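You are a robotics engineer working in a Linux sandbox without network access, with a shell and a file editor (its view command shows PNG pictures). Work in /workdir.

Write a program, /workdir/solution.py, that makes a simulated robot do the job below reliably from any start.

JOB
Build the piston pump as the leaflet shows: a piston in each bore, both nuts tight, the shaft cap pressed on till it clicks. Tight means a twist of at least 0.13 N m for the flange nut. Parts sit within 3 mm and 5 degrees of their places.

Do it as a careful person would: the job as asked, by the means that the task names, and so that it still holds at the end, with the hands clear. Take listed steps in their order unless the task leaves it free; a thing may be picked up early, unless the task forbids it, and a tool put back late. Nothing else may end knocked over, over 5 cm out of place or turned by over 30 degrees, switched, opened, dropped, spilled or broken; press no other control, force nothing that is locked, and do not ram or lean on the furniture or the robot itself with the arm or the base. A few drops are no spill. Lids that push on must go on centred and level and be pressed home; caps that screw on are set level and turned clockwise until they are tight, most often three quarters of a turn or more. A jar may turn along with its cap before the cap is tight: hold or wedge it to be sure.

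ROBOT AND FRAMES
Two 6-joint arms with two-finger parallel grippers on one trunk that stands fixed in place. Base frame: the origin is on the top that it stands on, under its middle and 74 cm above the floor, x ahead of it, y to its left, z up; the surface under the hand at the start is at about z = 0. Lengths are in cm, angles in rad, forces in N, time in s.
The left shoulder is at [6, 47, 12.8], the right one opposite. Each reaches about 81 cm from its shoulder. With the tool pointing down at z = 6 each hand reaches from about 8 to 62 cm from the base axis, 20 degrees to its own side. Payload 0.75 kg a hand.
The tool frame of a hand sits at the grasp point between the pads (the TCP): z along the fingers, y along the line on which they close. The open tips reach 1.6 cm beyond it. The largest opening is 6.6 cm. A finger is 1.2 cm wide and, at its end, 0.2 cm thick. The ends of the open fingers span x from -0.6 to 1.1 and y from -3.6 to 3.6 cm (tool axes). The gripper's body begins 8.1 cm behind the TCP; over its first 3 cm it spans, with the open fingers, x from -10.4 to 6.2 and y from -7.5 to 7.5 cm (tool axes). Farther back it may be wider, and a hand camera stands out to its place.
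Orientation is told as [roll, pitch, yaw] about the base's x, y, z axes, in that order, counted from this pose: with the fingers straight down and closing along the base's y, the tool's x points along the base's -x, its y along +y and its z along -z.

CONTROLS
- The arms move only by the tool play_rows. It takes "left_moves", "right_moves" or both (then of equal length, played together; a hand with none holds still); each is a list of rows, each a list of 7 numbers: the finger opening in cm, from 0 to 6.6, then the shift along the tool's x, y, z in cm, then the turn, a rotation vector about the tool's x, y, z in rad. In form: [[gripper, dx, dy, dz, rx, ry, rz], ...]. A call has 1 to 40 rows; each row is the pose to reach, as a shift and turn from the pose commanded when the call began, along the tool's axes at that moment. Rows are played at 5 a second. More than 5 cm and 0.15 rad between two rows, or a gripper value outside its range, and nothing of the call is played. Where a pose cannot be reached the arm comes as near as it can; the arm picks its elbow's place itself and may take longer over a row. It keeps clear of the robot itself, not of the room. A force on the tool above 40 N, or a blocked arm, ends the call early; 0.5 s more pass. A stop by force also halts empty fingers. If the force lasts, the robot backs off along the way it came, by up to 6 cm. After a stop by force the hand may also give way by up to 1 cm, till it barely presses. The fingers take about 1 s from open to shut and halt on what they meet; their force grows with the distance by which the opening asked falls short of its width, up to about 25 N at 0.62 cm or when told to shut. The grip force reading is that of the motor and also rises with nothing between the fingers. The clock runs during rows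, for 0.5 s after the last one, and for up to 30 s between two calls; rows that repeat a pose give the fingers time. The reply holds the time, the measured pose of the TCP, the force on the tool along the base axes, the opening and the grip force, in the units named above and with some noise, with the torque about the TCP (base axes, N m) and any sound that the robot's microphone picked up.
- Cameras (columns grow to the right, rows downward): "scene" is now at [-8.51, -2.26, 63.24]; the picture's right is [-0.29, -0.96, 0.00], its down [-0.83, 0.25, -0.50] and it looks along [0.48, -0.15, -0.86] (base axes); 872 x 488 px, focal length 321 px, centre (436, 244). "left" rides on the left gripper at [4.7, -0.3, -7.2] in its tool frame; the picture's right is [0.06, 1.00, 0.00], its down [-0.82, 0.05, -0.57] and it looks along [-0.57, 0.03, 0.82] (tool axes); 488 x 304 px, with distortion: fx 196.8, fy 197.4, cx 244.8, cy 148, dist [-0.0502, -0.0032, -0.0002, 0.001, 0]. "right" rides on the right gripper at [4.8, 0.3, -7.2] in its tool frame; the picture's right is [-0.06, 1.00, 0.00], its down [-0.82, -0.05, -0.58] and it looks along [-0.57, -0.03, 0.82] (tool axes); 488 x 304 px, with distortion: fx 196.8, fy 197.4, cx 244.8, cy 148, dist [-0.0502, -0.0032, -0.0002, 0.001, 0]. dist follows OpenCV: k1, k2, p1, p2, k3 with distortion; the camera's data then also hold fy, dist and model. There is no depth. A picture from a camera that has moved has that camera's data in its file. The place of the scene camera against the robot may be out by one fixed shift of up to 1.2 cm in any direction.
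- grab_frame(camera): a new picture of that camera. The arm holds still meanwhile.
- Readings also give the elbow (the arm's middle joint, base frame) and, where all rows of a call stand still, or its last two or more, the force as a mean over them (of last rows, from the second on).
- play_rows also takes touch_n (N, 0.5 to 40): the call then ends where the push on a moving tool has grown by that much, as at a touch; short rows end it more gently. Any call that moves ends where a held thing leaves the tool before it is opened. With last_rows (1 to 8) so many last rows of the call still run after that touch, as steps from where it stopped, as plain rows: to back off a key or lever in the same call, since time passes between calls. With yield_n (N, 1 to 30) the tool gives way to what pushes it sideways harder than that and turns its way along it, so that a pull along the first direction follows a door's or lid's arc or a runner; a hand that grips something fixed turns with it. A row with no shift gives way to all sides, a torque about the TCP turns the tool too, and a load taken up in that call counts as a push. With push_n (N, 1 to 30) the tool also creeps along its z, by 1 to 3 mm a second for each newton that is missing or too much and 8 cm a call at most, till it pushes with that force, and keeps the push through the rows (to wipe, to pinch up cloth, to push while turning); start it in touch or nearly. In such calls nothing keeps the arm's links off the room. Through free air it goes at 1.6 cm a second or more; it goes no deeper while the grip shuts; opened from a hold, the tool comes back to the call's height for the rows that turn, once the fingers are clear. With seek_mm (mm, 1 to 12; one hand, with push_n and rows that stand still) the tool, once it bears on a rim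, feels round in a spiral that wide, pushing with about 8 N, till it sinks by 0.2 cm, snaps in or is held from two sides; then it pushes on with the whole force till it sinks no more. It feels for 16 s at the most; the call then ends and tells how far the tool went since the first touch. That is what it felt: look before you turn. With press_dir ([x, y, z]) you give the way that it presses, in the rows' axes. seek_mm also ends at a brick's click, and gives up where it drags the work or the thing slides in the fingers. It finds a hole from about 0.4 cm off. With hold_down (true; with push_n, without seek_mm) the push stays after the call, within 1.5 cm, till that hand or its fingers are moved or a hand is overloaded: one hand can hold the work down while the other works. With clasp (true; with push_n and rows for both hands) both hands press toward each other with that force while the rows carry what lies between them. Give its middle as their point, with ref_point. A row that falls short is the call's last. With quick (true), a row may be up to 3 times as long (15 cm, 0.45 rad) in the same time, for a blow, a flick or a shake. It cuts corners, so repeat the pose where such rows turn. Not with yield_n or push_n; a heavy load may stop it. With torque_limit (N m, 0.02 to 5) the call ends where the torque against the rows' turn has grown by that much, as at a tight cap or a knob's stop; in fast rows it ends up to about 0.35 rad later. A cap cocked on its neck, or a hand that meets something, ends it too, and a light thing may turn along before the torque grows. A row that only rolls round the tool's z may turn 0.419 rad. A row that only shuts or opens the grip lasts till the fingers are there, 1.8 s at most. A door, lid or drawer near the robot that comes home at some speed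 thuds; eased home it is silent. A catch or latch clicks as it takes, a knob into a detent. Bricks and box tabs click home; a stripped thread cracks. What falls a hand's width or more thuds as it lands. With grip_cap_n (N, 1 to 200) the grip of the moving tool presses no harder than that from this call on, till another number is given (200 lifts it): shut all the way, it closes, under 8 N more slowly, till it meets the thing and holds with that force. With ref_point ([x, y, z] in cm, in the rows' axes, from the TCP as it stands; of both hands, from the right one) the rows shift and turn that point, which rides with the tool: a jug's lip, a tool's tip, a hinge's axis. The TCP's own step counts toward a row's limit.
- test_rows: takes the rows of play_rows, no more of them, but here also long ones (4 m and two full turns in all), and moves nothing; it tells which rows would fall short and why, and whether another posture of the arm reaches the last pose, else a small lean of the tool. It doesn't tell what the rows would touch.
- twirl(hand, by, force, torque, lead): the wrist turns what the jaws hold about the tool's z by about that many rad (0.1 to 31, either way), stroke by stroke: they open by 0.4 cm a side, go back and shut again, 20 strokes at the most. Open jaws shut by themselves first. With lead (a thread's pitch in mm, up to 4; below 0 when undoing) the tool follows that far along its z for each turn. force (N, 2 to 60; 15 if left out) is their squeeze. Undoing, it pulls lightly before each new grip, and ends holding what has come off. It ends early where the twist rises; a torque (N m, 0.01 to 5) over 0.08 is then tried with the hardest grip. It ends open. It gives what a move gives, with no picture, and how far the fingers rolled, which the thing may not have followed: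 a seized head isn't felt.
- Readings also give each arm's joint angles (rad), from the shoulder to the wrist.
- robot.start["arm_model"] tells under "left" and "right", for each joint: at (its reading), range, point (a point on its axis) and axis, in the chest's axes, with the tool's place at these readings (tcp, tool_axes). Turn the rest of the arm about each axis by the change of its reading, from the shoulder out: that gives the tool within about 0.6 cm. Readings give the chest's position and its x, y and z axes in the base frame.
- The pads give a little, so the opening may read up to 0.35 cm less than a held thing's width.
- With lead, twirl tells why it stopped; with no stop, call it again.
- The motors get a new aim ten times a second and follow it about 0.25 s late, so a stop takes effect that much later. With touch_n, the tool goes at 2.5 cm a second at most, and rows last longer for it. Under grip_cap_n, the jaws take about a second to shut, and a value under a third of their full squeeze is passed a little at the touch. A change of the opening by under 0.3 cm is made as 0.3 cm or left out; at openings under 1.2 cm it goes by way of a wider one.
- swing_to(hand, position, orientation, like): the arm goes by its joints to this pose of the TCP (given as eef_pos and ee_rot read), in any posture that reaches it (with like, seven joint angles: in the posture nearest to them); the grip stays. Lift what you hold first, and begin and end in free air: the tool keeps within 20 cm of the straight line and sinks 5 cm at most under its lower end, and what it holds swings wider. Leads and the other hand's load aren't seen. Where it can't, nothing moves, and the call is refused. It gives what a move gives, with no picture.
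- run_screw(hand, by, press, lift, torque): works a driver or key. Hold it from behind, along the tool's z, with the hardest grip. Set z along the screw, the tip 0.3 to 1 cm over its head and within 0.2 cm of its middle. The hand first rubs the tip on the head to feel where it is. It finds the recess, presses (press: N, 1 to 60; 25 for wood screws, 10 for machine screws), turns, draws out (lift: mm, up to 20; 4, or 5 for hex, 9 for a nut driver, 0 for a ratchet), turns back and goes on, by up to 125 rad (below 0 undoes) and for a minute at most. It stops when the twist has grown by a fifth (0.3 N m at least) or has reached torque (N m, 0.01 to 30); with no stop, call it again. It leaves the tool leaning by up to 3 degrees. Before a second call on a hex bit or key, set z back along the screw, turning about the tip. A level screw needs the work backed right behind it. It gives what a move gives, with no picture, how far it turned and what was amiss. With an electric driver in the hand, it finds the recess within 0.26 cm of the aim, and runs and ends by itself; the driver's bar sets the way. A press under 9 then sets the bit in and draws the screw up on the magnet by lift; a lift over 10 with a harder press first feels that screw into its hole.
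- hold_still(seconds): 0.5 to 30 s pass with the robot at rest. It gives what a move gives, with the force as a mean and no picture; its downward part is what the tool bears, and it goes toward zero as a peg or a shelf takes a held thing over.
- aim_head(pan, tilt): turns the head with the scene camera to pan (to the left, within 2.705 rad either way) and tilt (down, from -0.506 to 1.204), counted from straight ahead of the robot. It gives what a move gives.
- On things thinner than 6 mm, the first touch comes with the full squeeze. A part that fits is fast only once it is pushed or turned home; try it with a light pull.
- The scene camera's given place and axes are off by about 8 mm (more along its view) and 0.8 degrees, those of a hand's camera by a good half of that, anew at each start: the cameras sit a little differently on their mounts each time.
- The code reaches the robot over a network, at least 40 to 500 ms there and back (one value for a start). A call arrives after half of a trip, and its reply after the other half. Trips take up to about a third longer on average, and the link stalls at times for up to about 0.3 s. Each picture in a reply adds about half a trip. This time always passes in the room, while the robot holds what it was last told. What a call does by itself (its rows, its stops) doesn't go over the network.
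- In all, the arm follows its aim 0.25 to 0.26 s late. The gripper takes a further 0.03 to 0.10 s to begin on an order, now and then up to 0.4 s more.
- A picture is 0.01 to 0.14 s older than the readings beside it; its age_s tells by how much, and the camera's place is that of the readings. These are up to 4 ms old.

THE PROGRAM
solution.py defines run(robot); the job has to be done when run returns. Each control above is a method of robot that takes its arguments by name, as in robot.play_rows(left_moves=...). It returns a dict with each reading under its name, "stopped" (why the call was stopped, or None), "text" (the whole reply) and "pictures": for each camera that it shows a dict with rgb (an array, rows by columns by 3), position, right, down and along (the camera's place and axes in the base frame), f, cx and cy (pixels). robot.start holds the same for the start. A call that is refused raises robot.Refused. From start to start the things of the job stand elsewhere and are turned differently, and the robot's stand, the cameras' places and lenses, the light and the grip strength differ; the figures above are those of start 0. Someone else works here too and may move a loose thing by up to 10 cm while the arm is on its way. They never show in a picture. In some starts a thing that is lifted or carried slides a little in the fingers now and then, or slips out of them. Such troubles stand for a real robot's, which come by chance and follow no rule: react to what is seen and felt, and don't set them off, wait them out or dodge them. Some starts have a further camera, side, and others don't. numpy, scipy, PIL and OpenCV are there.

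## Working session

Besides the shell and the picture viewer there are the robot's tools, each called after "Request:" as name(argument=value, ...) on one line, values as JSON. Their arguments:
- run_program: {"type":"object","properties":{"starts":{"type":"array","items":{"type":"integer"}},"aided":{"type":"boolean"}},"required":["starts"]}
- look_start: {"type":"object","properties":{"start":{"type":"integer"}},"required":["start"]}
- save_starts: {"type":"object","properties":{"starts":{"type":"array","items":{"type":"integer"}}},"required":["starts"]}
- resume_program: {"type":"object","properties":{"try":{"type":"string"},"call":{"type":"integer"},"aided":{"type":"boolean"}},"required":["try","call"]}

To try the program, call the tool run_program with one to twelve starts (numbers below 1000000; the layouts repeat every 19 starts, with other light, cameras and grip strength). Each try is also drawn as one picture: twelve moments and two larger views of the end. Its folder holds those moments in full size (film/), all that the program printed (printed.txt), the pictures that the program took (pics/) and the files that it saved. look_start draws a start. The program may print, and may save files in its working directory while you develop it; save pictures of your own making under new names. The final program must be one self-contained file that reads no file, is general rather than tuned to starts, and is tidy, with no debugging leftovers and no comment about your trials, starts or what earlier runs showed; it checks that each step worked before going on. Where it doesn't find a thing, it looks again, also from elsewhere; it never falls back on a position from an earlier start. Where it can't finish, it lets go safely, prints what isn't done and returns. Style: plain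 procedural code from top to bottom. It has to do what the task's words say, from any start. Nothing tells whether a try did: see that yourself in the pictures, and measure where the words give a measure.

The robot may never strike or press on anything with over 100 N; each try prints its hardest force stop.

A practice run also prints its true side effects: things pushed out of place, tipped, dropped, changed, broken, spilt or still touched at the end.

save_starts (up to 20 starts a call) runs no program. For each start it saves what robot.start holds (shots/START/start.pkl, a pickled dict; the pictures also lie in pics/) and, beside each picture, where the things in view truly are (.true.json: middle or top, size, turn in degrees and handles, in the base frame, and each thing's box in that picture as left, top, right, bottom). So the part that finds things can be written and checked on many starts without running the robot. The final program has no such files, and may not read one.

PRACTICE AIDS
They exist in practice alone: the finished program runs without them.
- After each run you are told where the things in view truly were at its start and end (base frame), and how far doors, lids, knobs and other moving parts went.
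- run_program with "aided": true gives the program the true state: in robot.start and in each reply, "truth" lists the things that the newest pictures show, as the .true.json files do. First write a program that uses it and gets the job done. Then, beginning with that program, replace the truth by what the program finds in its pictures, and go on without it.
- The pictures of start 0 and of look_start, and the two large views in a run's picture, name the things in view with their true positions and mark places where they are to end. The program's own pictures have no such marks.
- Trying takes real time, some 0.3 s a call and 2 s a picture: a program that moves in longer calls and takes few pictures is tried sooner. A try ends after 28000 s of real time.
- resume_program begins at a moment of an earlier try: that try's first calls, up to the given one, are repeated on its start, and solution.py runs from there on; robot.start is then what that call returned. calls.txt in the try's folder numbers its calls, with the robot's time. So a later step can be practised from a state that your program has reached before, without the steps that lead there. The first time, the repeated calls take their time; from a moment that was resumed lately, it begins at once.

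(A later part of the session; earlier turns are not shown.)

Request:
run_program(starts=[174,170,158,165,168,172])

```text
start 174: the program ran to its end; ended at 138 s after 70 calls; force stops 0; side effects: none; picture: runs/094_start174/film.png
truly, at the start (base frame, cm): valve plate middle [41.5, 23.5, 2.7], turned -90.0 degrees; cylinder barrel middle [22.5, -19.0, 2.5], turned -109.0 degrees; guide collar middle [22.3, -32.8, 1.9], turned -62.0 degrees; retainer plate middle [41.6, 15.0, 2.6], turned -90.0 degrees; piston middle [15.8, 27.2, 3.6], turned -115.0 degrees; piston middle [14.2, 23.6, 3.6], turned -115.0 degrees; piston middle [12.5, 20.0, 3.6], turned -115.0 degrees; piston middle [10.8, 16.3, 3.6], turned -115.0 degrees; piston middle [18.6, 23.7, 3.6], turned -115.0 degrees; piston middle [17.0, 20.1, 3.6], turned -115.0 degrees; piston middle [15.3, 16.5, 3.6], turned -115.0 degrees; drive shaft middle [27.4, -42.5, 6.6], turned -62.0 degrees; thrust plate middle [41.6, 6.5, 2.7], turned -90.0 degrees; shaft bearing middle [24.7, -37.7, 1.8], turned -62.0 degrees; pump housing middle [41.8, -31.8, 4.9], turned -98.0 degrees; flange nut middle [18.1, -35.0, 1.9], turned -62.0 degrees
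truly, at the end (base frame, cm): valve plate middle [41.5, 23.5, 2.7], turned -90.0 degrees; cylinder barrel middle [22.5, -19.0, 2.5], turned -109.0 degrees; guide collar middle [22.3, -32.8, 1.9], turned -62.0 degrees; retainer plate middle [41.6, 15.0, 2.6], turned -90.0 degrees; piston middle [15.8, 27.2, 3.6], turned -115.0 degrees; piston middle [14.2, 23.6, 3.6], turned -115.0 degrees; piston middle [12.5, 20.0, 3.6], turned -115.0 degrees; piston middle [10.8, 16.3, 3.6], turned -115.0 degrees; piston middle [18.6, 23.7, 3.6], turned -115.0 degrees; piston middle [17.0, 20.1, 3.6], turned -115.0 degrees; piston middle [15.3, 16.5, 3.6], turned -115.0 degrees; drive shaft middle [27.4, -42.5, 6.6], turned -62.0 degrees; thrust plate middle [41.6, 6.5, 2.7], turned -90.0 degrees; shaft bearing middle [24.7, -37.7, 1.8], turned -62.0 degrees; pump housing middle [28.4, -5.0, 8.9], turned -90.0 degrees; flange nut middle [18.1, -35.0, 1.9], turned -62.0 degrees
32 EARS 133 -> -99 survey 81 cpu 15
69 EARS -90 -> -90 survey 81 cpu 19
70 END OK

start 170: the program ran to its end; ended at 145 s after 78 calls; force stops 0; side effects: none; picture: runs/094_start170/film.png
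truly, at the start (base frame, cm): valve plate middle [33.3, -33.5, 2.7], turned 117.0 degrees; cylinder barrel middle [27.8, 13.4, 2.5], turned 133.0 degrees; guide collar middle [9.7, 20.3, 1.9], turned 112.0 degrees; retainer plate middle [29.4, -26.0, 2.6], turned 117.0 degrees; piston middle [45.5, -4.9, 3.6], turned 154.0 degrees; piston middle [41.9, -3.1, 3.6], turned 154.0 degrees; piston middle [38.3, -1.4, 3.6], turned 154.0 degrees; piston middle [34.7, 0.4, 3.6], turned 154.0 degrees; piston middle [41.9, -7.6, 3.6], turned 154.0 degrees; piston middle [38.4, -5.9, 3.6], turned 154.0 degrees; piston middle [34.8, -4.1, 3.6], turned 154.0 degrees; drive shaft middle [5.6, 30.5, 6.6], turned 112.0 degrees; thrust plate middle [25.4, -18.4, 2.7], turned 117.0 degrees; shaft bearing middle [7.9, 25.5, 1.8], turned 112.0 degrees; pump housing middle [-8.0, 14.6, 4.9], turned 165.0 degrees; flange nut middle [14.2, 22.1, 1.9], turned 112.0 degrees
truly, at the end (base frame, cm): valve plate middle [33.3, -33.5, 2.7], turned 117.0 degrees; cylinder barrel middle [27.8, 13.4, 2.5], turned 133.0 degrees; guide collar middle [9.7, 20.3, 1.9], turned 112.0 degrees; retainer plate middle [29.4, -26.0, 2.6], turned 117.0 degrees; piston middle [45.5, -4.9, 3.6], turned 154.0 degrees; piston middle [41.9, -3.1, 3.6], turned 154.0 degrees; piston middle [38.3, -1.4, 3.6], turned 154.0 degrees; piston middle [34.7, 0.4, 3.6], turned 154.0 degrees; piston middle [41.9, -7.6, 3.6], turned 154.0 degrees; piston middle [38.4, -5.9, 3.6], turned 154.0 degrees; piston middle [34.8, -4.1, 3.6], turned 154.0 degrees; drive shaft middle [5.6, 30.5, 6.6], turned 112.0 degrees; thrust plate middle [25.4, -18.4, 2.7], turned 117.0 degrees; shaft bearing middle [7.9, 25.5, 1.8],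 turned 112.0 degrees; pump housing middle [18.7, -2.6, 8.9], turned 135.0 degrees; flange nut middle [14.2, 22.1, 1.9], turned 112.0 degrees
32 FOUND shaft rack None [ 9.34 26.34  0.    0.   -0.    1.96]
34 EARS -143 -> -15 survey 166 cpu 13
77 EARS -45 -> -45 survey 166 cpu 17
78 END OK

start 158: the program ran to its end; ended at 225 s after 116 calls; force stops 0; side effects: none; picture: runs/094_start158/film.png
truly, at the start (base frame, cm): valve plate middle [29.0, -44.7, 2.7], turned 96.0 degrees; cylinder barrel middle [61.4, 1.3, 2.5], turned 121.0 degrees; guide collar middle [64.0, 13.9, 1.9], turned 104.0 degrees; retainer plate middle [28.1, -36.2, 2.6], turned 96.0 degrees; piston middle [50.8, -43.9, 3.6], turned 57.0 degrees; piston middle [53.0, -40.6, 3.6], turned 57.0 degrees; piston middle [55.1, -37.2, 3.6], turned 57.0 degrees; piston middle [57.3, -33.8, 3.6], turned 57.0 degrees; piston middle [48.5, -40.1, 3.6], turned 57.0 degrees; piston middle [50.7, -36.7, 3.6], turned 57.0 degrees; piston middle [52.8, -33.4, 3.6], turned 57.0 degrees; drive shaft middle [61.4, 24.6, 6.6], turned 104.0 degrees; thrust plate middle [27.2, -27.8, 2.7], turned 96.0 degrees; shaft bearing middle [62.9, 19.3, 1.8], turned 104.0 degrees; pump housing middle [40.6, 12.7, 4.9], turned 72.0 degrees; flange nut middle [68.7, 15.1, 1.9], turned 104.0 degrees
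truly, at the end (base frame, cm): valve plate middle [29.0, -44.7, 2.7], turned 96.0 degrees; cylinder barrel middle [61.4, 1.3, 2.5], turned 121.0 degrees; guide collar middle [64.0, 13.9, 1.9], turned 104.0 degrees; retainer plate middle [28.1, -36.2, 2.6], turned 96.0 degrees; piston middle [50.8, -43.9, 3.6], turned 57.0 degrees; piston middle [53.0, -40.6, 3.6], turned 57.0 degrees; piston middle [55.1, -37.2, 3.6], turned 57.0 degrees; piston middle [57.3, -33.8, 3.6], turned 57.0 degrees; piston middle [48.5, -40.1, 3.6], turned 57.0 degrees; piston middle [50.7, -36.7, 3.6], turned 57.0 degrees; piston middle [52.8, -33.4, 3.6], turned 57.0 degrees; drive shaft middle [61.4, 24.6, 6.6], turned 104.0 degrees; thrust plate middle [27.2, -27.8, 2.7], turned 96.0 degrees; shaft bearing middle [62.9, 19.3, 1.8], turned 104.0 degrees; pump housing middle [46.6, -10.0, 8.9], turned 90.0 degrees; flange nut middle [68.7, 15.1, 1.9], turned 104.0 degrees
The housing has to be found again.
The housing has slipped out.
60 EARS 90 -> 90 survey 72 cpu 45
71 STOPPED 71 stopped in row 5 (right hand): the held thing left the tool; the commanded pose is now the
71 MISHAP housing ['travel', 'follow', 'send'] [34.72  2.81 11.15]
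77 FOUND housing None [34.48  3.02  0.    0.    0.    1.51]
79 EARS 87 -> 87 survey 72 cpu 49
115 EARS 90 -> 90 survey 72 cpu 54
116 END OK

start 165: the program ran to its end; ended at 125 s after 72 calls; force stops 0; side effects: none; picture: runs/094_start165/film.png
truly, at the start (base frame, cm): valve plate middle [42.3, 18.6, 2.7], turned -77.0 degrees; cylinder barrel middle [15.8, -10.1, 2.5], turned -100.0 degrees; guide collar middle [15.9, -22.4, 1.9], turned -86.0 degrees; retainer plate middle [44.2, 10.3, 2.6], turned -77.0 degrees; piston middle [26.8, 22.2, 3.6], turned -104.0 degrees; piston middle [25.9, 18.3, 3.6], turned -104.0 degrees; piston middle [24.9, 14.4, 3.6], turned -104.0 degrees; piston middle [24.0, 10.5, 3.6], turned -104.0 degrees; piston middle [30.2, 19.3, 3.6], turned -104.0 degrees; piston middle [29.3, 15.4, 3.6], turned -104.0 degrees; piston middle [28.4, 11.5, 3.6], turned -104.0 degrees; drive shaft middle [16.6, -33.4, 6.6], turned -86.0 degrees; thrust plate middle [46.0, 2.0, 2.7], turned -77.0 degrees; shaft bearing middle [16.0, -27.9, 1.8], turned -86.0 degrees; pump housing middle [39.6, -19.1, 4.9], turned -78.0 degrees; shaft cap middle [11.5, -32.7, 2.2], turned -86.0 degrees
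truly, at the end (base frame, cm): valve plate middle [42.3, 18.6, 2.7], turned -77.0 degrees; cylinder barrel middle [15.8, -10.1, 2.5], turned -100.0 degrees; guide collar middle [15.9, -22.4, 1.9], turned -86.0 degrees; retainer plate middle [44.2, 10.3, 2.6], turned -77.0 degrees; drive shaft middle [16.6, -33.4, 6.6], turned -86.0 degrees; thrust plate middle [46.0, 2.0, 2.7], turned -77.0 degrees; shaft bearing middle [16.0, -27.9, 1.8], turned -86.0 degrees; pump housing middle [28.5, -5.0, 8.9], turned -89.0 degrees; shaft cap middle [11.5, -32.7, 2.2], turned -86.0 degrees; shaft holder middle [14.0, -28.1, 2.0], turned -86.0 degrees
32 FOUND shaft rack None [ 13.68 -28.41   0.    -0.    -0.    -1.52]
34 EARS 152 -> -79 survey 101 cpu 13
71 EARS -90 -> -90 survey 101 cpu 17
72 END OK

start 168: the program ran to its end; ended at 123 s after 70 calls; force stops 0; side effects: none; picture: runs/094_start168/film.png
truly, at the start (base frame, cm): valve plate middle [46.2, 30.4, 2.7], turned -89.0 degrees; cylinder barrel middle [12.7, -20.5, 2.5], turned -77.0 degrees; guide collar middle [26.3, -24.1, 1.9], turned -80.0 degrees; retainer plate middle [46.4, 21.9, 2.6], turned -89.0 degrees; piston middle [18.2, 13.0, 3.6], turned -89.0 degrees; piston middle [18.3, 9.0, 3.6], turned -89.0 degrees; piston middle [18.3, 5.0, 3.6], turned -89.0 degrees; drive shaft middle [28.2, -35.0, 6.6], turned -80.0 degrees; thrust plate middle [46.6, 13.4, 2.7], turned -89.0 degrees; shaft bearing middle [27.0, -29.6, 1.8], turned -80.0 degrees; pump housing middle [42.6, -32.0, 4.9], turned -107.0 degrees; flange nut middle [21.5, -25.0, 1.9], turned -80.0 degrees; flange nut middle [22.4, -29.9, 1.9], turned -80.0 degrees; shaft cap middle [23.1, -34.9, 2.2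], turned -80.0 degrees; plate holder middle [46.4, 21.9, 1.4], turned -89.0 degrees; piston holder middle [16.3, 9.0, 1.5], turned -89.0 degrees
truly, at the end (base frame, cm): valve plate middle [46.2, 30.4, 2.7], turned -89.0 degrees; cylinder barrel middle [12.7, -20.5, 2.5], turned -77.0 degrees; guide collar middle [26.3, -24.1, 1.9], turned -80.0 degrees; retainer plate middle [46.4, 21.9, 2.6], turned -89.0 degrees; drive shaft middle [28.2, -35.0, 6.6], turned -80.0 degrees; thrust plate middle [46.6, 13.4, 2.7], turned -89.0 degrees; shaft bearing middle [27.0, -29.6, 1.8], turned -80.0 degrees; pump housing middle [28.5, -5.0, 8.9], turned -90.0 degrees; flange nut middle [21.5, -25.0, 1.9], turned -80.0 degrees; flange nut middle [22.4, -29.9, 1.9], turned -80.0 degrees; shaft cap middle [23.1, -34.9, 2.2], turned -80.0 degrees; shaft holder middle [25.0, -29.9, 2.0], turned -80.0 degrees
32 EARS 124 -> -108 survey 72 cpu 14
69 EARS -90 -> -90 survey 72 cpu 19
70 END OK

start 172: the program ran to its end; ended at 124 s after 73 calls; force stops 0; side effects: none; picture: runs/094_start172/film.png
truly, at the start (base frame, cm): valve plate middle [44.5, 35.6, 2.7], turned -88.0 degrees; cylinder barrel middle [15.8, -10.8, 2.5], turned -86.0 degrees; guide collar middle [26.6, -25.2, 1.9], turned -125.0 degrees; retainer plate middle [44.8, 27.1, 2.6], turned -88.0 degrees; piston middle [7.7, 27.0, 3.6], turned -78.0 degrees; piston middle [8.5, 23.1, 3.6], turned -78.0 degrees; piston middle [9.3, 19.2, 3.6], turned -78.0 degrees; piston middle [10.2, 15.3, 3.6], turned -78.0 degrees; piston middle [12.8, 22.0, 3.6], turned -78.0 degrees; piston middle [13.7, 18.1, 3.6], turned -78.0 degrees; drive shaft middle [20.3, -34.3, 6.6], turned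 -125.0 degrees; thrust plate middle [45.1, 18.6, 2.7], turned -88.0 degrees; shaft bearing middle [23.3, -29.6, 1.8], turned -125.0 degrees; pump housing middle [46.8, -22.3, 4.9], turned -81.0 degrees; flange nut middle [22.6, -22.5, 1.9], turned -125.0 degrees; flange nut middle [19.8, -26.6, 1.9], turned -125.0 degrees
truly, at the end (base frame, cm): valve plate middle [44.5, 35.6, 2.7], turned -88.0 degrees; cylinder barrel middle [15.8, -10.8, 2.5], turned -86.0 degrees; guide collar middle [26.6, -25.2, 1.9], turned -125.0 degrees; retainer plate middle [44.8, 27.1, 2.6], turned -88.0 degrees; piston middle [7.7, 27.0, 3.6], turned -78.0 degrees; piston middle [8.5, 23.1, 3.6], turned -78.0 degrees; piston middle [9.3, 19.2, 3.6], turned -78.0 degrees; piston middle [10.2, 15.3, 3.6], turned -78.0 degrees; piston middle [12.8, 22.0, 3.6], turned -78.0 degrees; piston middle [13.7, 18.1, 3.6], turned -78.0 degrees; drive shaft middle [20.3, -34.3, 6.6], turned -125.0 degrees; thrust plate middle [45.1, 18.6, 2.7], turned -88.0 degrees; shaft bearing middle [23.3, -29.6, 1.8], turned -125.0 degrees; pump housing middle [28.5, 4.9, 8.9], turned -90.0 degrees; flange nut middle [22.6, -22.5, 1.9], turned -125.0 degrees; flange nut middle [19.8, -26.6, 1.9], turned -125.0 degrees
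36 FOUND plate rack None [44.87 27.54  0.   -0.   -0.   -1.54]
39 EARS 151 -> -81 survey 99 cpu 16
72 EARS -90 -> -91 survey 99 cpu 20
73 END OK
```

```bash
cd /workdir/dev; cp -r src src_v21; cat src/*.py > final_v21.py; cp final_v21.py ../solution.py; python3 -m py_compile ../solution.py; grep -c "" ../solution.py; grep -n "harness\|pickle\|open(" ../solution.py
```

```text
2379
```

Request:
run_program(starts=[271,272,273,274,275,276,277,278,279,280,281,282])

```text
start 271: the program ran to its end; ended at 1436 s after 938 calls; force stops 0; side effects: none; picture: runs/095_start271/film.png
truly, at the start (base frame, cm): valve plate middle [42.3, 31.3, 2.7], turned -79.0 degrees; cylinder barrel middle [15.0, -2.3, 2.5], turned -94.0 degrees; guide collar middle [25.2, -16.8, 1.9], turned -129.0 degrees; retainer plate middle [43.8, 22.9, 2.6], turned -79.0 degrees; drive shaft middle [18.2, -25.4, 6.6], turned -129.0 degrees; thrust plate middle [45.4, 14.6, 2.7], turned -79.0 degrees; shaft bearing middle [21.5, -21.0, 1.8], turned -129.0 degrees; pump housing middle [44.4, -18.8, 4.9], turned -110.0 degrees; flange nut middle [21.4, -13.8, 1.9], turned -129.0 degrees; flange nut middle [18.3, -17.7, 1.9], turned -129.0 degrees; shaft cap middle [15.0, -21.4, 2.2], turned -129.0 degrees; shaft holder middle [20.0, -19.7, 2.0], turned -129.0 degrees; plate holder middle [43.8, 22.9, 1.4], turned -79.0 degrees
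truly, at the end (base frame, cm): valve plate middle [28.5, 5.0, 4.3], turned -90.0 degrees; cylinder barrel middle [28.5, 5.0, 7.1], turned -90.0 degrees; guide collar middle [28.5, 5.0, 9.3], turned -129.0 degrees; retainer plate middle [28.5, 5.1, 9.8], turned -91.0 degrees; drive shaft middle [28.5, 5.0, 11.0], turned -127.0 degrees; thrust plate middle [28.5, 5.0, 10.7], turned -125.0 degrees; shaft bearing middle [28.5, 5.0, 11.6], turned -116.0 degrees; pump housing middle [28.5, 5.1, 8.9], turned -89.0 degrees; flange nut middle [28.5, -1.8, 5.9], turned -131.0 degrees; flange nut middle [28.5, 11.8, 5.9], turned -94.0 degrees; shaft cap middle [28.5, 5.0, 15.8], turned -134.0 degrees; plate holder middle [43.8, 23.0, 1.4], turned -79.0 degrees
The nut stops at 0.31 N m, with a peak of 0.35.
The nut stops at 0.29 N m, with a peak of 0.32.
The cap has to be found again.
The pump is built.

start 272: the program ran to its end; ended at 2511 s after 1340 calls; force stops 0; side effects: none; picture: runs/095_start272/film.png
truly, at the start (base frame, cm): valve plate middle [29.0, -44.7, 2.7], turned 96.0 degrees; cylinder barrel middle [61.4, 1.3, 2.5], turned 121.0 degrees; guide collar middle [64.0, 13.9, 1.9], turned 104.0 degrees; retainer plate middle [28.1, -36.2, 2.6], turned 96.0 degrees; piston middle [50.8, -43.9, 3.6], turned 57.0 degrees; piston middle [53.0, -40.6, 3.6], turned 57.0 degrees; piston middle [55.1, -37.2, 3.6], turned 57.0 degrees; piston middle [57.3, -33.8, 3.6], turned 57.0 degrees; piston middle [48.5, -40.1, 3.6], turned 57.0 degrees; piston middle [50.7, -36.7, 3.6], turned 57.0 degrees; piston middle [52.8, -33.4, 3.6], turned 57.0 degrees; drive shaft middle [61.4, 24.6, 6.6], turned 104.0 degrees; thrust plate middle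 [27.2, -27.8, 2.7], turned 96.0 degrees; shaft bearing middle [62.9, 19.3, 1.8], turned 104.0 degrees; pump housing middle [40.6, 12.7, 4.9], turned 72.0 degrees; flange nut middle [68.7, 15.1, 1.9], turned 104.0 degrees
truly, at the end (base frame, cm): drive shaft middle [46.5, -10.0, 11.0], turned 49.0 degrees; pump housing middle [46.5, -10.1, 8.9], turned 90.0 degrees; flange nut middle [46.5, -3.2, 5.9], turned -16.0 degrees; flange nut middle [46.5, -16.8, 5.9], turned 111.0 degrees; shaft cap middle [46.5, -10.0, 15.8], turned 17.0 degrees; plate holder middle [28.0, -36.2, 1.4], turned 96.0 degrees; piston holder middle [52.4, -37.8, 1.5], turned 58.0 degrees
The bearing has slipped out.
The nut 1 has to be found again.
The nut stops at 0.29 N m, with a peak of 0.30.
The nut stops at 0.28 N m, with a peak of 0.31.
The pump is built.

start 273: the program ran to its end; ended at 1916 s after 988 calls; force stops 0; side effects: none; picture: runs/095_start273/film.png
truly, at the start (base frame, cm): valve plate middle [37.0, 20.9, 2.7], turned -61.0 degrees; cylinder barrel middle [25.8, -19.5, 2.5], turned -121.0 degrees; guide collar middle [15.0, -21.7, 1.9], turned -119.0 degrees; retainer plate middle [41.2, 13.5, 2.6], turned -61.0 degrees; piston middle [7.3, 24.3, 3.6], turned -91.0 degrees; piston middle [7.3, 20.3, 3.6], turned -91.0 degrees; piston middle [7.2, 16.3, 3.6], turned -91.0 degrees; piston middle [7.2, 12.3, 3.6], turned -91.0 degrees; piston middle [11.3, 22.2, 3.6], turned -91.0 degrees; piston middle [11.2, 18.2, 3.6], turned -91.0 degrees; piston middle [11.2, 14.2, 3.6], turned -91.0 degrees; drive shaft middle [9.7, -31.3, 6.6], turned -119.0 degrees; thrust plate middle [45.4, 6.1, 2.7], turned -61.0 degrees; shaft bearing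 middle [12.2, -26.4, 1.8], turned -119.0 degrees; pump housing middle [40.2, -23.3, 4.9], turned -84.0 degrees; flange nut middle [10.8, -19.4, 1.9], turned -119.0 degrees
truly, at the end (base frame, cm): drive shaft middle [28.5, -5.0, 11.0], turned -130.0 degrees; pump housing middle [28.5, -5.1, 8.9], turned -90.0 degrees; flange nut middle [28.5, -11.8, 5.9], turned -146.0 degrees; flange nut middle [28.5, 1.8, 5.9], turned -171.0 degrees; shaft cap middle [28.5, -5.0, 15.8], turned -156.0 degrees
The barrel has to be found again.
The thrust plate has slipped out.
The thrust plate has slipped out.
The nut stops at 0.31 N m, with a peak of 0.36.
The nut stops at 0.28 N m, with a peak of 0.31.
The pump is built.

start 274: the program ran to its end; ended at 1824 s after 881 calls; force stops 0; side effects: none; picture: runs/095_start274/film.png
truly, at the start (base frame, cm): valve plate middle [44.0, 32.8, 2.7], turned -96.0 degrees; cylinder barrel middle [18.5, -1.9, 2.5], turned -83.0 degrees; guide collar middle [16.6, -22.9, 1.9], turned -91.0 degrees; retainer plate middle [43.1, 24.4, 2.6], turned -96.0 degrees; piston middle [8.1, 31.5, 3.6], turned -90.0 degrees; piston middle [8.1, 27.5, 3.6], turned -90.0 degrees; piston middle [8.1, 23.5, 3.6], turned -90.0 degrees; piston middle [8.0, 19.5, 3.6], turned -90.0 degrees; piston middle [12.1, 29.5, 3.6], turned -90.0 degrees; piston middle [12.1, 25.5, 3.6], turned -90.0 degrees; piston middle [12.1, 21.5, 3.6], turned -90.0 degrees; drive shaft middle [16.4, -33.9, 6.6], turned -91.0 degrees; thrust plate middle [42.3, 15.9, 2.7], turned -96.0 degrees; shaft bearing middle [16.3, -28.4, 1.8], turned -91.0 degrees; pump housing middle [45.5, -20.4, 4.9], turned -99.0 degrees; flange nut middle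 [11.8, -22.9, 1.9], turned -91.0 degrees
truly, at the end (base frame, cm): drive shaft middle [28.5, 5.0, 11.0], turned -49.0 degrees; pump housing middle [28.5, 5.1, 8.9], turned -90.0 degrees; flange nut middle [28.5, -1.8, 5.9], turned -69.0 degrees; flange nut middle [28.5, 11.8, 5.9], turned -45.0 degrees; shaft cap middle [28.5, 5.0, 15.8], turned 31.0 degrees; plate holder middle [43.1, 24.4, 1.4], turned -96.0 degrees; shaft holder middle [14.2, -28.4, 2.0], turned -91.0 degrees
The shaft rack has to be found again.
The bearing has to be found again.
The nut stops at 0.31 N m, with a peak of 0.36.
The nut stops at 0.35 N m, with a peak of 0.40.
The pump is built.

start 275: the program ran to its end; ended at 1802 s after 915 calls; force stops 0; side effects: none; picture: runs/095_start275/film.png
truly, at the start (base frame, cm): valve plate middle [44.4, 19.5, 2.7], turned -88.0 degrees; cylinder barrel middle [12.1, -10.7, 2.5], turned -94.0 degrees; guide collar middle [10.2, -21.4, 1.9], turned -57.0 degrees; retainer plate middle [44.7, 11.0, 2.6], turned -88.0 degrees; piston middle [19.8, 20.0, 3.6], turned -64.0 degrees; piston middle [21.6, 16.4, 3.6], turned -64.0 degrees; piston middle [23.3, 12.9, 3.6], turned -64.0 degrees; piston middle [25.1, 9.3, 3.6], turned -64.0 degrees; piston middle [24.3, 20.0, 3.6], turned -64.0 degrees; piston middle [26.0, 16.4, 3.6], turned -64.0 degrees; piston middle [27.8, 12.8, 3.6], turned -64.0 degrees; drive shaft middle [16.1, -30.7, 6.6], turned -57.0 degrees; thrust plate middle [45.0, 2.5, 2.7], turned -88.0 degrees; shaft bearing middle [13.0, -26.2, 1.8], turned -57.0 degrees; pump housing middle [47.0, -25.9, 4.9], turned -83.0 degrees; flange nut middle [6.1, -24.0, 1.9], turned -57.0 degrees
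truly, at the end (base frame, cm): valve plate middle [28.5, -5.0, 4.3], turned -90.0 degrees; cylinder barrel middle [28.5, -5.0, 7.1], turned -90.0 degrees; guide collar middle [28.5, -5.0, 9.3], turned -72.0 degrees; retainer plate middle [28.5, -4.9, 9.8], turned -90.0 degrees; drive shaft middle [28.5, -5.0, 11.0], turned -60.0 degrees; thrust plate middle [28.5, -5.0, 10.7], turned -124.0 degrees; shaft bearing middle [28.5, -5.0, 11.6], turned -74.0 degrees; pump housing middle [28.6, -5.1, 8.9], turned -90.0 degrees; flange nut middle [28.5, -11.8, 5.9], turned -69.0 degrees; flange nut middle [28.5, 1.8, 5.9], turned -39.0 degrees; shaft cap middle [28.5, -5.0, 15.8], turned -69.0 degrees
The nut stops at 0.33 N m, with a peak of 0.37.
The nut stops at 0.38 N m, with a peak of 0.45.
The pump is built.

start 276: the program ran to its end; ended at 1563 s after 900 calls; force stops 0; side effects: none; picture: runs/095_start276/film.png
truly, at the start (base frame, cm): valve plate middle [46.4, 33.9, 2.7], turned -95.0 degrees; cylinder barrel middle [20.4, -10.8, 2.5], turned -121.0 degrees; guide collar middle [22.4, -22.0, 1.9], turned -109.0 degrees; retainer plate middle [45.7, 25.4, 2.6], turned -95.0 degrees; piston middle [18.2, 25.4, 3.6], turned -113.0 degrees; piston middle [16.7, 21.7, 3.6], turned -113.0 degrees; piston middle [15.2, 18.0, 3.6], turned -113.0 degrees; piston middle [13.6, 14.3, 3.6], turned -113.0 degrees; piston middle [21.2, 22.0, 3.6], turned -113.0 degrees; piston middle [19.6, 18.3, 3.6], turned -113.0 degrees; piston middle [18.1, 14.6, 3.6], turned -113.0 degrees; drive shaft middle [18.8, -32.4, 6.6], turned -109.0 degrees; thrust plate middle [44.9, 16.9, 2.7], turned -95.0 degrees; shaft bearing middle [20.4, -27.1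, 1.8], turned -109.0 degrees; pump housing middle [44.5, -24.1, 4.9], turned -100.0 degrees; flange nut middle [17.8, -20.4, 1.9], turned -109.0 degrees
truly, at the end (base frame, cm): pump housing middle [28.5, 5.1, 8.9], turned -90.0 degrees; flange nut middle [28.5, -1.8, 5.9], turned -85.0 degrees; flange nut middle [28.5, 11.8, 5.9], turned -46.0 degrees; shaft cap middle [28.5, 5.0, 15.8], turned 10.0 degrees; shaft holder middle [18.5, -26.5, 2.0], turned -109.0 degrees; plate holder middle [45.5, 25.5, 1.4], turned -95.0 degrees
The collar has slipped out.
The nut stops at 0.33 N m, with a peak of 0.41.
The nut stops at 0.29 N m, with a peak of 0.33.
The pump is built.

start 277: the program ran to its end; ended at 1798 s after 890 calls; force stops 0; side effects: none; picture: runs/095_start277/film.png
truly, at the start (base frame, cm): valve plate middle [47.9, 23.3, 2.7], turned -100.0 degrees; cylinder barrel middle [13.6, -22.4, 2.5], turned -87.0 degrees; guide collar middle [28.6, -26.1, 1.9], turned -100.0 degrees; retainer plate middle [46.4, 15.0, 2.6], turned -100.0 degrees; piston middle [22.8, 23.3, 3.6], turned -53.0 degrees; piston middle [25.2, 20.1, 3.6], turned -53.0 degrees; piston middle [27.6, 16.9, 3.6], turned -53.0 degrees; piston middle [30.0, 13.7, 3.6], turned -53.0 degrees; piston middle [27.2, 24.1, 3.6], turned -53.0 degrees; piston middle [29.6, 20.9, 3.6], turned -53.0 degrees; piston middle [32.0, 17.7, 3.6], turned -53.0 degrees; drive shaft middle [26.7, -36.9, 6.6], turned -100.0 degrees; thrust plate middle [44.9, 6.6, 2.7], turned -100.0 degrees; shaft bearing middle [27.4, -31.5, 1.8], turned -100.0 degrees; pump housing middle [41.1, -31.3, 4.9], turned -62.0 degrees; flange nut middle [23.9, -25.3, 1.9], turned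 -100.0 degrees
truly, at the end (base frame, cm): drive shaft middle [28.5, -5.0, 11.0], turned -62.0 degrees; pump housing middle [28.5, -5.0, 8.9], turned -90.0 degrees; flange nut middle [28.5, -11.8, 5.9], turned -71.0 degrees; flange nut middle [28.5, 1.8, 5.9], turned -96.0 degrees; shaft cap middle [28.5, -5.0, 15.8], turned -48.0 degrees; shaft holder middle [25.5, -31.1, 2.0], turned -100.0 degrees; piston holder middle [28.0, 19.7, 1.5], turned -53.0 degrees
The barrel has to be found again.
The thrust plate has slipped out.
The nut stops at 0.33 N m, with a peak of 0.43.
The nut stops at 0.32 N m, with a peak of 0.35.
The pump is built.

start 278: the program ran to its end; ended at 1545 s after 910 calls; force stops 0; side effects: none; picture: runs/095_start278/film.png
truly, at the start (base frame, cm): valve plate middle [46.2, 25.2, 2.7], turned -83.0 degrees; cylinder barrel middle [18.4, -13.2, 2.5], turned -128.0 degrees; guide collar middle [26.1, -30.6, 1.9], turned -128.0 degrees; retainer plate middle [47.2, 16.7, 2.6], turned -83.0 degrees; drive shaft middle [19.4, -39.2, 6.6], turned -128.0 degrees; thrust plate middle [48.2, 8.3, 2.7], turned -83.0 degrees; shaft bearing middle [22.6, -34.8, 1.8], turned -128.0 degrees; pump housing middle [38.9, -30.3, 4.9], turned -83.0 degrees; flange nut middle [22.4, -27.6, 1.9], turned -128.0 degrees; flange nut middle [19.3, -31.5, 1.9], turned -128.0 degrees; shaft cap middle [16.0, -35.3, 2.2], turned -128.0 degrees; piston holder middle [17.9, 19.7, 1.5], turned -75.0 degrees; plate holder middle [47.2, 16.7, 1.4], turned -83.0 degrees; leaflet middle [66.4, -8.9, 13.3], turned -90.0 degrees; shaft holder middle [21.0, -33.5, 2.0], turned -128.0 degrees
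truly, at the end (base frame, cm): drive shaft middle [28.5, -5.0, 11.0], turned -99.0 degrees; pump housing middle [28.5, -5.0, 8.9], turned -90.0 degrees; flange nut middle [28.5, -11.8, 5.9], turned -86.0 degrees; flange nut middle [28.5, 1.8, 5.9], turned -111.0 degrees; shaft cap middle [28.5, -5.0, 15.8], turned -116.0 degrees; shaft holder middle [21.0, -33.5, 2.0], turned -128.0 degrees
The barrel has to be found again.
The nut stops at 0.33 N m, with a peak of 0.37.
The nut stops at 0.33 N m, with a peak of 0.37.
The pump is built.

start 279: the program ran to its end; ended at 1422 s after 895 calls; force stops 0; side effects: none; picture: runs/095_start279/film.png
truly, at the start (base frame, cm): valve plate middle [42.3, 18.6, 2.7], turned -77.0 degrees; cylinder barrel middle [15.8, -10.1, 2.5], turned -100.0 degrees; guide collar middle [15.9, -22.4, 1.9], turned -86.0 degrees; retainer plate middle [44.2, 10.3, 2.6], turned -77.0 degrees; piston middle [26.8, 22.2, 3.6], turned -104.0 degrees; piston middle [25.9, 18.3, 3.6], turned -104.0 degrees; piston middle [24.9, 14.4, 3.6], turned -104.0 degrees; piston middle [24.0, 10.5, 3.6], turned -104.0 degrees; piston middle [30.2, 19.3, 3.6], turned -104.0 degrees; piston middle [29.3, 15.4, 3.6], turned -104.0 degrees; piston middle [28.4, 11.5, 3.6], turned -104.0 degrees; drive shaft middle [16.6, -33.4, 6.6], turned -86.0 degrees; thrust plate middle [46.0, 2.0, 2.7], turned -77.0 degrees; shaft bearing middle [16.0, -27.9, 1.8], turned -86.0 degrees; pump housing middle [39.6, -19.1, 4.9], turned -78.0 degrees; flange nut middle [11.1, -22.7, 1.9], turned -86.0 degrees
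truly, at the end (base frame, cm): valve plate middle [28.5, -5.0, 4.3], turned -90.0 degrees; cylinder barrel middle [28.5, -5.0, 7.1], turned -90.0 degrees; guide collar middle [28.5, -4.9, 9.3], turned -90.0 degrees; retainer plate middle [28.5, -4.9, 9.8], turned -90.0 degrees; drive shaft middle [28.5, -5.0, 11.0], turned -72.0 degrees; thrust plate middle [28.5, -5.0, 10.7], turned -74.0 degrees; shaft bearing middle [28.5, -5.0, 11.6], turned -89.0 degrees; pump housing middle [28.5, -5.0, 8.9], turned -90.0 degrees; flange nut middle [28.5, -11.8, 5.9], turned -83.0 degrees; flange nut middle [28.5, 1.8, 5.9], turned -95.0 degrees; shaft cap middle [28.5, -5.0, 15.8], turned -16.0 degrees; shaft holder middle [14.0, -28.1, 2.0], turned -87.0 degrees
The nut stops at 0.32 N m, with a peak of 0.38.
The nut stops at 0.32 N m, with a peak of 0.34.
The pump is built.

start 280: the program ran to its end; ended at 371 s after 214 calls; force stops 0; side effects: none; picture: runs/095_start280/film.png
truly, at the start (base frame, cm): valve plate middle [39.0, 23.7, 2.7], turned -66.0 degrees; cylinder barrel middle [21.6, -19.7, 2.5], turned -105.0 degrees; guide collar middle [19.9, -35.0, 1.9], turned -56.0 degrees; retainer plate middle [42.4, 16.0, 2.6], turned -66.0 degrees; piston middle [14.4, 24.0, 3.6], turned -123.0 degrees; piston middle [12.2, 20.7, 3.6], turned -123.0 degrees; piston middle [10.0, 17.3, 3.6], turned -123.0 degrees; piston middle [7.8, 14.0, 3.6], turned -123.0 degrees; piston middle [16.6, 20.2, 3.6], turned -123.0 degrees; piston middle [14.4, 16.8, 3.6], turned -123.0 degrees; piston middle [12.3, 13.5, 3.6], turned -123.0 degrees; drive shaft middle [26.1, -44.1, 6.6], turned -56.0 degrees; thrust plate middle [45.9, 8.2, 2.7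], turned -66.0 degrees; shaft bearing middle [22.8, -39.6, 1.8], turned -56.0 degrees; pump housing middle [37.4, -26.1, 4.9], turned -81.0 degrees; flange nut middle [16.0, -37.6, 1.9], turned -56.0 degrees
truly, at the end (base frame, cm): valve plate middle [28.5, -5.0, 4.3], turned -90.0 degrees; cylinder barrel middle [28.5, -5.0, 7.1], turned -88.0 degrees; guide collar middle [28.6, -5.0, 9.3], turned -28.0 degrees; retainer plate middle [28.6, -5.0, 9.8], turned -87.0 degrees; piston middle [29.4, -3.9, 11.8], turned -116.0 degrees; piston middle [12.2, 20.7, 3.6], turned -123.0 degrees; piston middle [10.0, 17.3, 3.6], turned -123.0 degrees; piston middle [27.1, -6.3, 12.1], turned -105.0 degrees; piston middle [16.6, 20.2, 3.6], turned -123.0 degrees; piston middle [14.4, 16.8, 3.6], turned -123.0 degrees; piston middle [12.3, 13.5, 3.6], turned -123.0 degrees; drive shaft middle [26.1, -44.1, 6.6], turned -56.0 degrees; thrust plate middle [45.9, 8.2, 2.7], turned -66.0 degrees; shaft bearing middle [22.8, -39.6, 1.8], turned -56.0 degrees; pump housing middle [37.4, -26.1, 4.9], turned -81.0 degrees; flange nut middle [15.9, -37.6, 1.9], turned -56.0 degrees
The piston 1 has to be found again.
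The piston 1 has to be found again.
The piston 1 has to be found again.
The piston 1 has to be found again.
The piston 1 has to be found again.
The piston 1 has to be found again.
Stopped by Stuck('the piston 4 does not go home'). Not done: piston in bore 1, piston in bore 6, piston in bore 2, piston in bore 5, piston in bore 7, piston in bore 3, shaft, thrust plate, bearing, housing, nuts, cap

start 281: the program ran to its end; ended at 1473 s after 904 calls; force stops 0; side effects: none; picture: runs/095_start281/film.png
truly, at the start (base frame, cm): valve plate middle [41.5, 29.1, 2.7], turned -97.0 degrees; cylinder barrel middle [13.6, -21.4, 2.5], turned -77.0 degrees; guide collar middle [25.6, -31.2, 1.9], turned -92.0 degrees; retainer plate middle [40.5, 20.6, 2.6], turned -97.0 degrees; drive shaft middle [25.2, -42.2, 6.6], turned -92.0 degrees; thrust plate middle [39.5, 12.2, 2.7], turned -97.0 degrees; shaft bearing middle [25.2, -36.7, 1.8], turned -92.0 degrees; pump housing middle [43.9, -19.7, 4.9], turned -58.0 degrees; flange nut middle [20.8, -31.0, 1.9], turned -92.0 degrees; flange nut middle [20.6, -36.0, 1.9], turned -92.0 degrees; shaft cap middle [20.2, -41.0, 2.2], turned -92.0 degrees; plate holder middle [40.5, 20.6, 1.4], turned -97.0 degrees; piston holder middle [15.6, 13.1, 1.5], turned -128.0 degrees; leaflet middle [65.6, -10.6, 13.3], turned -89.0 degrees; shaft holder middle [23.2, -36.6, 2.0], turned -92.0 degrees
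truly, at the end (base frame, cm): valve plate middle [28.5, -5.0, 4.3], turned -90.0 degrees; cylinder barrel middle [28.5, -5.0, 7.1], turned -89.0 degrees; guide collar middle [28.5, -4.9, 9.3], turned -73.0 degrees; retainer plate middle [28.5, -4.9, 9.8], turned -141.0 degrees; drive shaft middle [28.5, -5.0, 11.0], turned -44.0 degrees; thrust plate middle [28.5, -5.0, 10.7], turned -97.0 degrees; shaft bearing middle [28.5, -5.0, 11.6], turned -69.0 degrees; pump housing middle [28.6, -5.0, 8.9], turned -90.0 degrees; flange nut middle [28.5, -11.8, 5.9], turned -71.0 degrees; flange nut middle [28.5, 1.8, 5.9], turned -101.0 degrees; shaft cap middle [28.5, -5.0, 15.8], turned -51.0 degrees; shaft holder middle [23.2, -36.6, 2.0], turned -93.0 degrees; plate holder middle [40.5, 20.7, 1.4], turned -97.0 degrees
The nut stops at 0.33 N m, with a peak of 0.42.
The nut stops at 0.32 N m, with a peak of 0.39.
The pump is built.

start 282: the program ran to its end; ended at 1673 s after 843 calls; force stops 0; side effects: none; picture: runs/095_start282/film.png
truly, at the start (base frame, cm): valve plate middle [46.2, 30.4, 2.7], turned -89.0 degrees; cylinder barrel middle [12.7, -20.5, 2.5], turned -77.0 degrees; guide collar middle [26.3, -24.1, 1.9], turned -80.0 degrees; retainer plate middle [46.4, 21.9, 2.6], turned -89.0 degrees; piston middle [14.2, 14.9, 3.6], turned -89.0 degrees; piston middle [14.3, 10.9, 3.6], turned -89.0 degrees; piston middle [14.3, 6.9, 3.6], turned -89.0 degrees; piston middle [14.4, 2.9, 3.6], turned -89.0 degrees; piston middle [18.2, 13.0, 3.6], turned -89.0 degrees; piston middle [18.3, 9.0, 3.6], turned -89.0 degrees; piston middle [18.3, 5.0, 3.6], turned -89.0 degrees; drive shaft middle [28.2, -35.0, 6.6], turned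 -80.0 degrees; thrust plate middle [46.6, 13.4, 2.7], turned -89.0 degrees; shaft bearing middle [27.0, -29.6, 1.8], turned -80.0 degrees; pump housing middle [42.6, -32.0, 4.9], turned -107.0 degrees; flange nut middle [21.5, -25.0, 1.9], turned -80.0 degrees
truly, at the end (base frame, cm): valve plate middle [28.5, -5.0, 4.3], turned -90.0 degrees; cylinder barrel middle [28.5, -5.0, 7.1], turned -90.0 degrees; guide collar middle [28.5, -5.0, 9.3], turned -65.0 degrees; retainer plate middle [28.4, -5.0, 9.8], turned -140.0 degrees; piston middle [29.4, -3.1, 8.1], turned -74.0 degrees; piston middle [27.5, -3.1, 8.1], turned -108.0 degrees; piston middle [26.4, -4.5, 8.0], turned -108.0 degrees; piston middle [30.1, -6.3, 8.1], turned -101.0 degrees; drive shaft middle [28.5, -5.0, 11.0], turned -43.0 degrees; thrust plate middle [28.5, -4.9, 10.7], turned -112.0 degrees; shaft bearing middle [28.5, -4.9, 11.6], turned -47.0 degrees; pump housing middle [28.6, -5.0, 8.9], turned -90.0 degrees; flange nut middle [28.5, -11.8, 5.9], turned -71.0 degrees; flange nut middle [28.5, 1.8, 5.9], turned -112.0 degrees; shaft cap middle [28.5, -5.0, 15.8], turned -52.0 degrees; shaft holder middle [25.0, -29.9, 2.0], turned -80.0 degrees
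The nut stops at 0.28 N m, with a peak of 0.30.
The nut stops at 0.28 N m, with a peak of 0.30.
The pump is built.
```

```bash
cd /workdir; cat /tmp/m1.py; python3 /tmp/m1.py 095; ls runs/095_start280 runs/095_start280/pics | head -120; tail -50 runs/095_start280/calls.txt | cut -c1-150
```

```text
import cv2,glob,sys,numpy as np
runs=sorted(glob.glob('/workdir/runs/%s_*'%sys.argv[1])); ims=[]
for r in runs:
    f=sorted(glob.glob(r+'/film/*.png')); a,b=cv2.imread(f[0]),cv2.imread(f[-1])
    im=np.hstack([cv2.resize(x,(480,270),interpolation=cv2.INTER_AREA) for x in (a,b)])
    cv2.putText(im,r.split('start')[-1],(5,20),0,0.7,(0,255,255),2); ims.append(im)
print(a.shape)
ims+=[0*ims[0]]*(-len(ims)%2)
cv2.imwrite('/tmp/m1.png',np.vstack([np.hstack(ims[k:k+2]) for k in range(0,len(ims),2)]))
(400, 640, 3)
runs/095_start280:
calls.txt
film
film.png
pics
printed.txt
solution.py

runs/095_start280/pics:
000_left.json
000_left.png
000_right.json
000_right.png
000_scene.json
000_scene.png
007_left.json
007_left.png
010_left.json
010_left.png
012_left.json
012_left.png
015_left.json
015_left.png
017_left.json
017_left.png
020_left.json
020_left.png
023_right.json
023_right.png
026_right.json
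026_right.png
028_right.json
028_right.png
031_right.json
031_right.png
033_right.json
033_right.png
036_right.json
036_right.png
040_right.json
040_right.png
044_left.json
044_left.png
046_left.json
046_left.png
051_left.json
051_left.png
054_left.json
054_left.png
056_left.json
056_left.png
066_left.json
066_left.png
069_left.json
069_left.png
073_right.json
073_right.png
076_right.json
076_right.png
081_right.json
081_right.png
083_right.json
083_right.png
085_right.json
085_right.png
098_right.json
098_right.png
101_right.json
101_right.png
104_right.json
104_right.png
106_right.json
106_right.png
111_right.json
111_right.png
113_right.json
113_right.png
115_right.json
115_right.png
121_right.json
121_right.png
124_right.json
124_right.png
128_left.json
128_left.png
130_left.json
130_left.png
135_left.json
135_left.png
137_left.json
137_left.png
140_left.json
140_left.png
145_left.json
145_left.png
149_left.json
149_left.png
151_left.json
151_left.png
153_left.json
153_left.png
158_left.json
158_left.png
160_left.json
160_left.png
162_left.json
162_left.png
167_left.json
167_left.png
169_left.json
169_left.png
174_left.json
174_left.png
176_left.json
176_left.png
181_left.json
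181_left.png
183_left.json
183_left.png
185_left.json
165 275.5 s hold_still
166 275.6 s grab_frame
167 277.1 s play_rows
168 278.7 s play_rows
169 284.2 s play_rows
170 290.5 s play_rows
171 290.7 s grab_frame
172 292.3 s play_rows
173 294.2 s play_rows
174 298.3 s play_rows
175 298.5 s grab_frame
176 301.6 s play_rows
177 301.7 s grab_frame
178 304.7 s play_rows
179 304.9 s grab_frame
180 306.5 s play_rows
181 308.3 s play_rows
182 312.5 s play_rows
183 312.6 s grab_frame
184 315.7 s play_rows
185 315.9 s grab_frame
186 318.7 s play_rows
187 318.8 s grab_frame
188 320.4 s play_rows
189 322.4 s play_rows
190 326.6 s play_rows
191 326.7 s grab_frame
192 329.8 s play_rows
193 330.0 s grab_frame
194 333.0 s play_rows
195 333.1 s grab_frame
196 334.7 s play_rows
197 336.6 s play_rows
198 340.7 s play_rows
199 340.9 s grab_frame
200 344.0 s play_rows
201 344.1 s grab_frame
202 346.9 s play_rows
203 347.0 s grab_frame
204 348.6 s play_rows
205 350.5 s play_rows
206 354.6 s play_rows
207 354.8 s grab_frame
208 357.8 s play_rows
209 357.9 s grab_frame
210 360.8 s play_rows
211 360.9 s grab_frame
212 362.5 s play_rows
213 364.3 s play_rows
214 370.6 s play_rows
```

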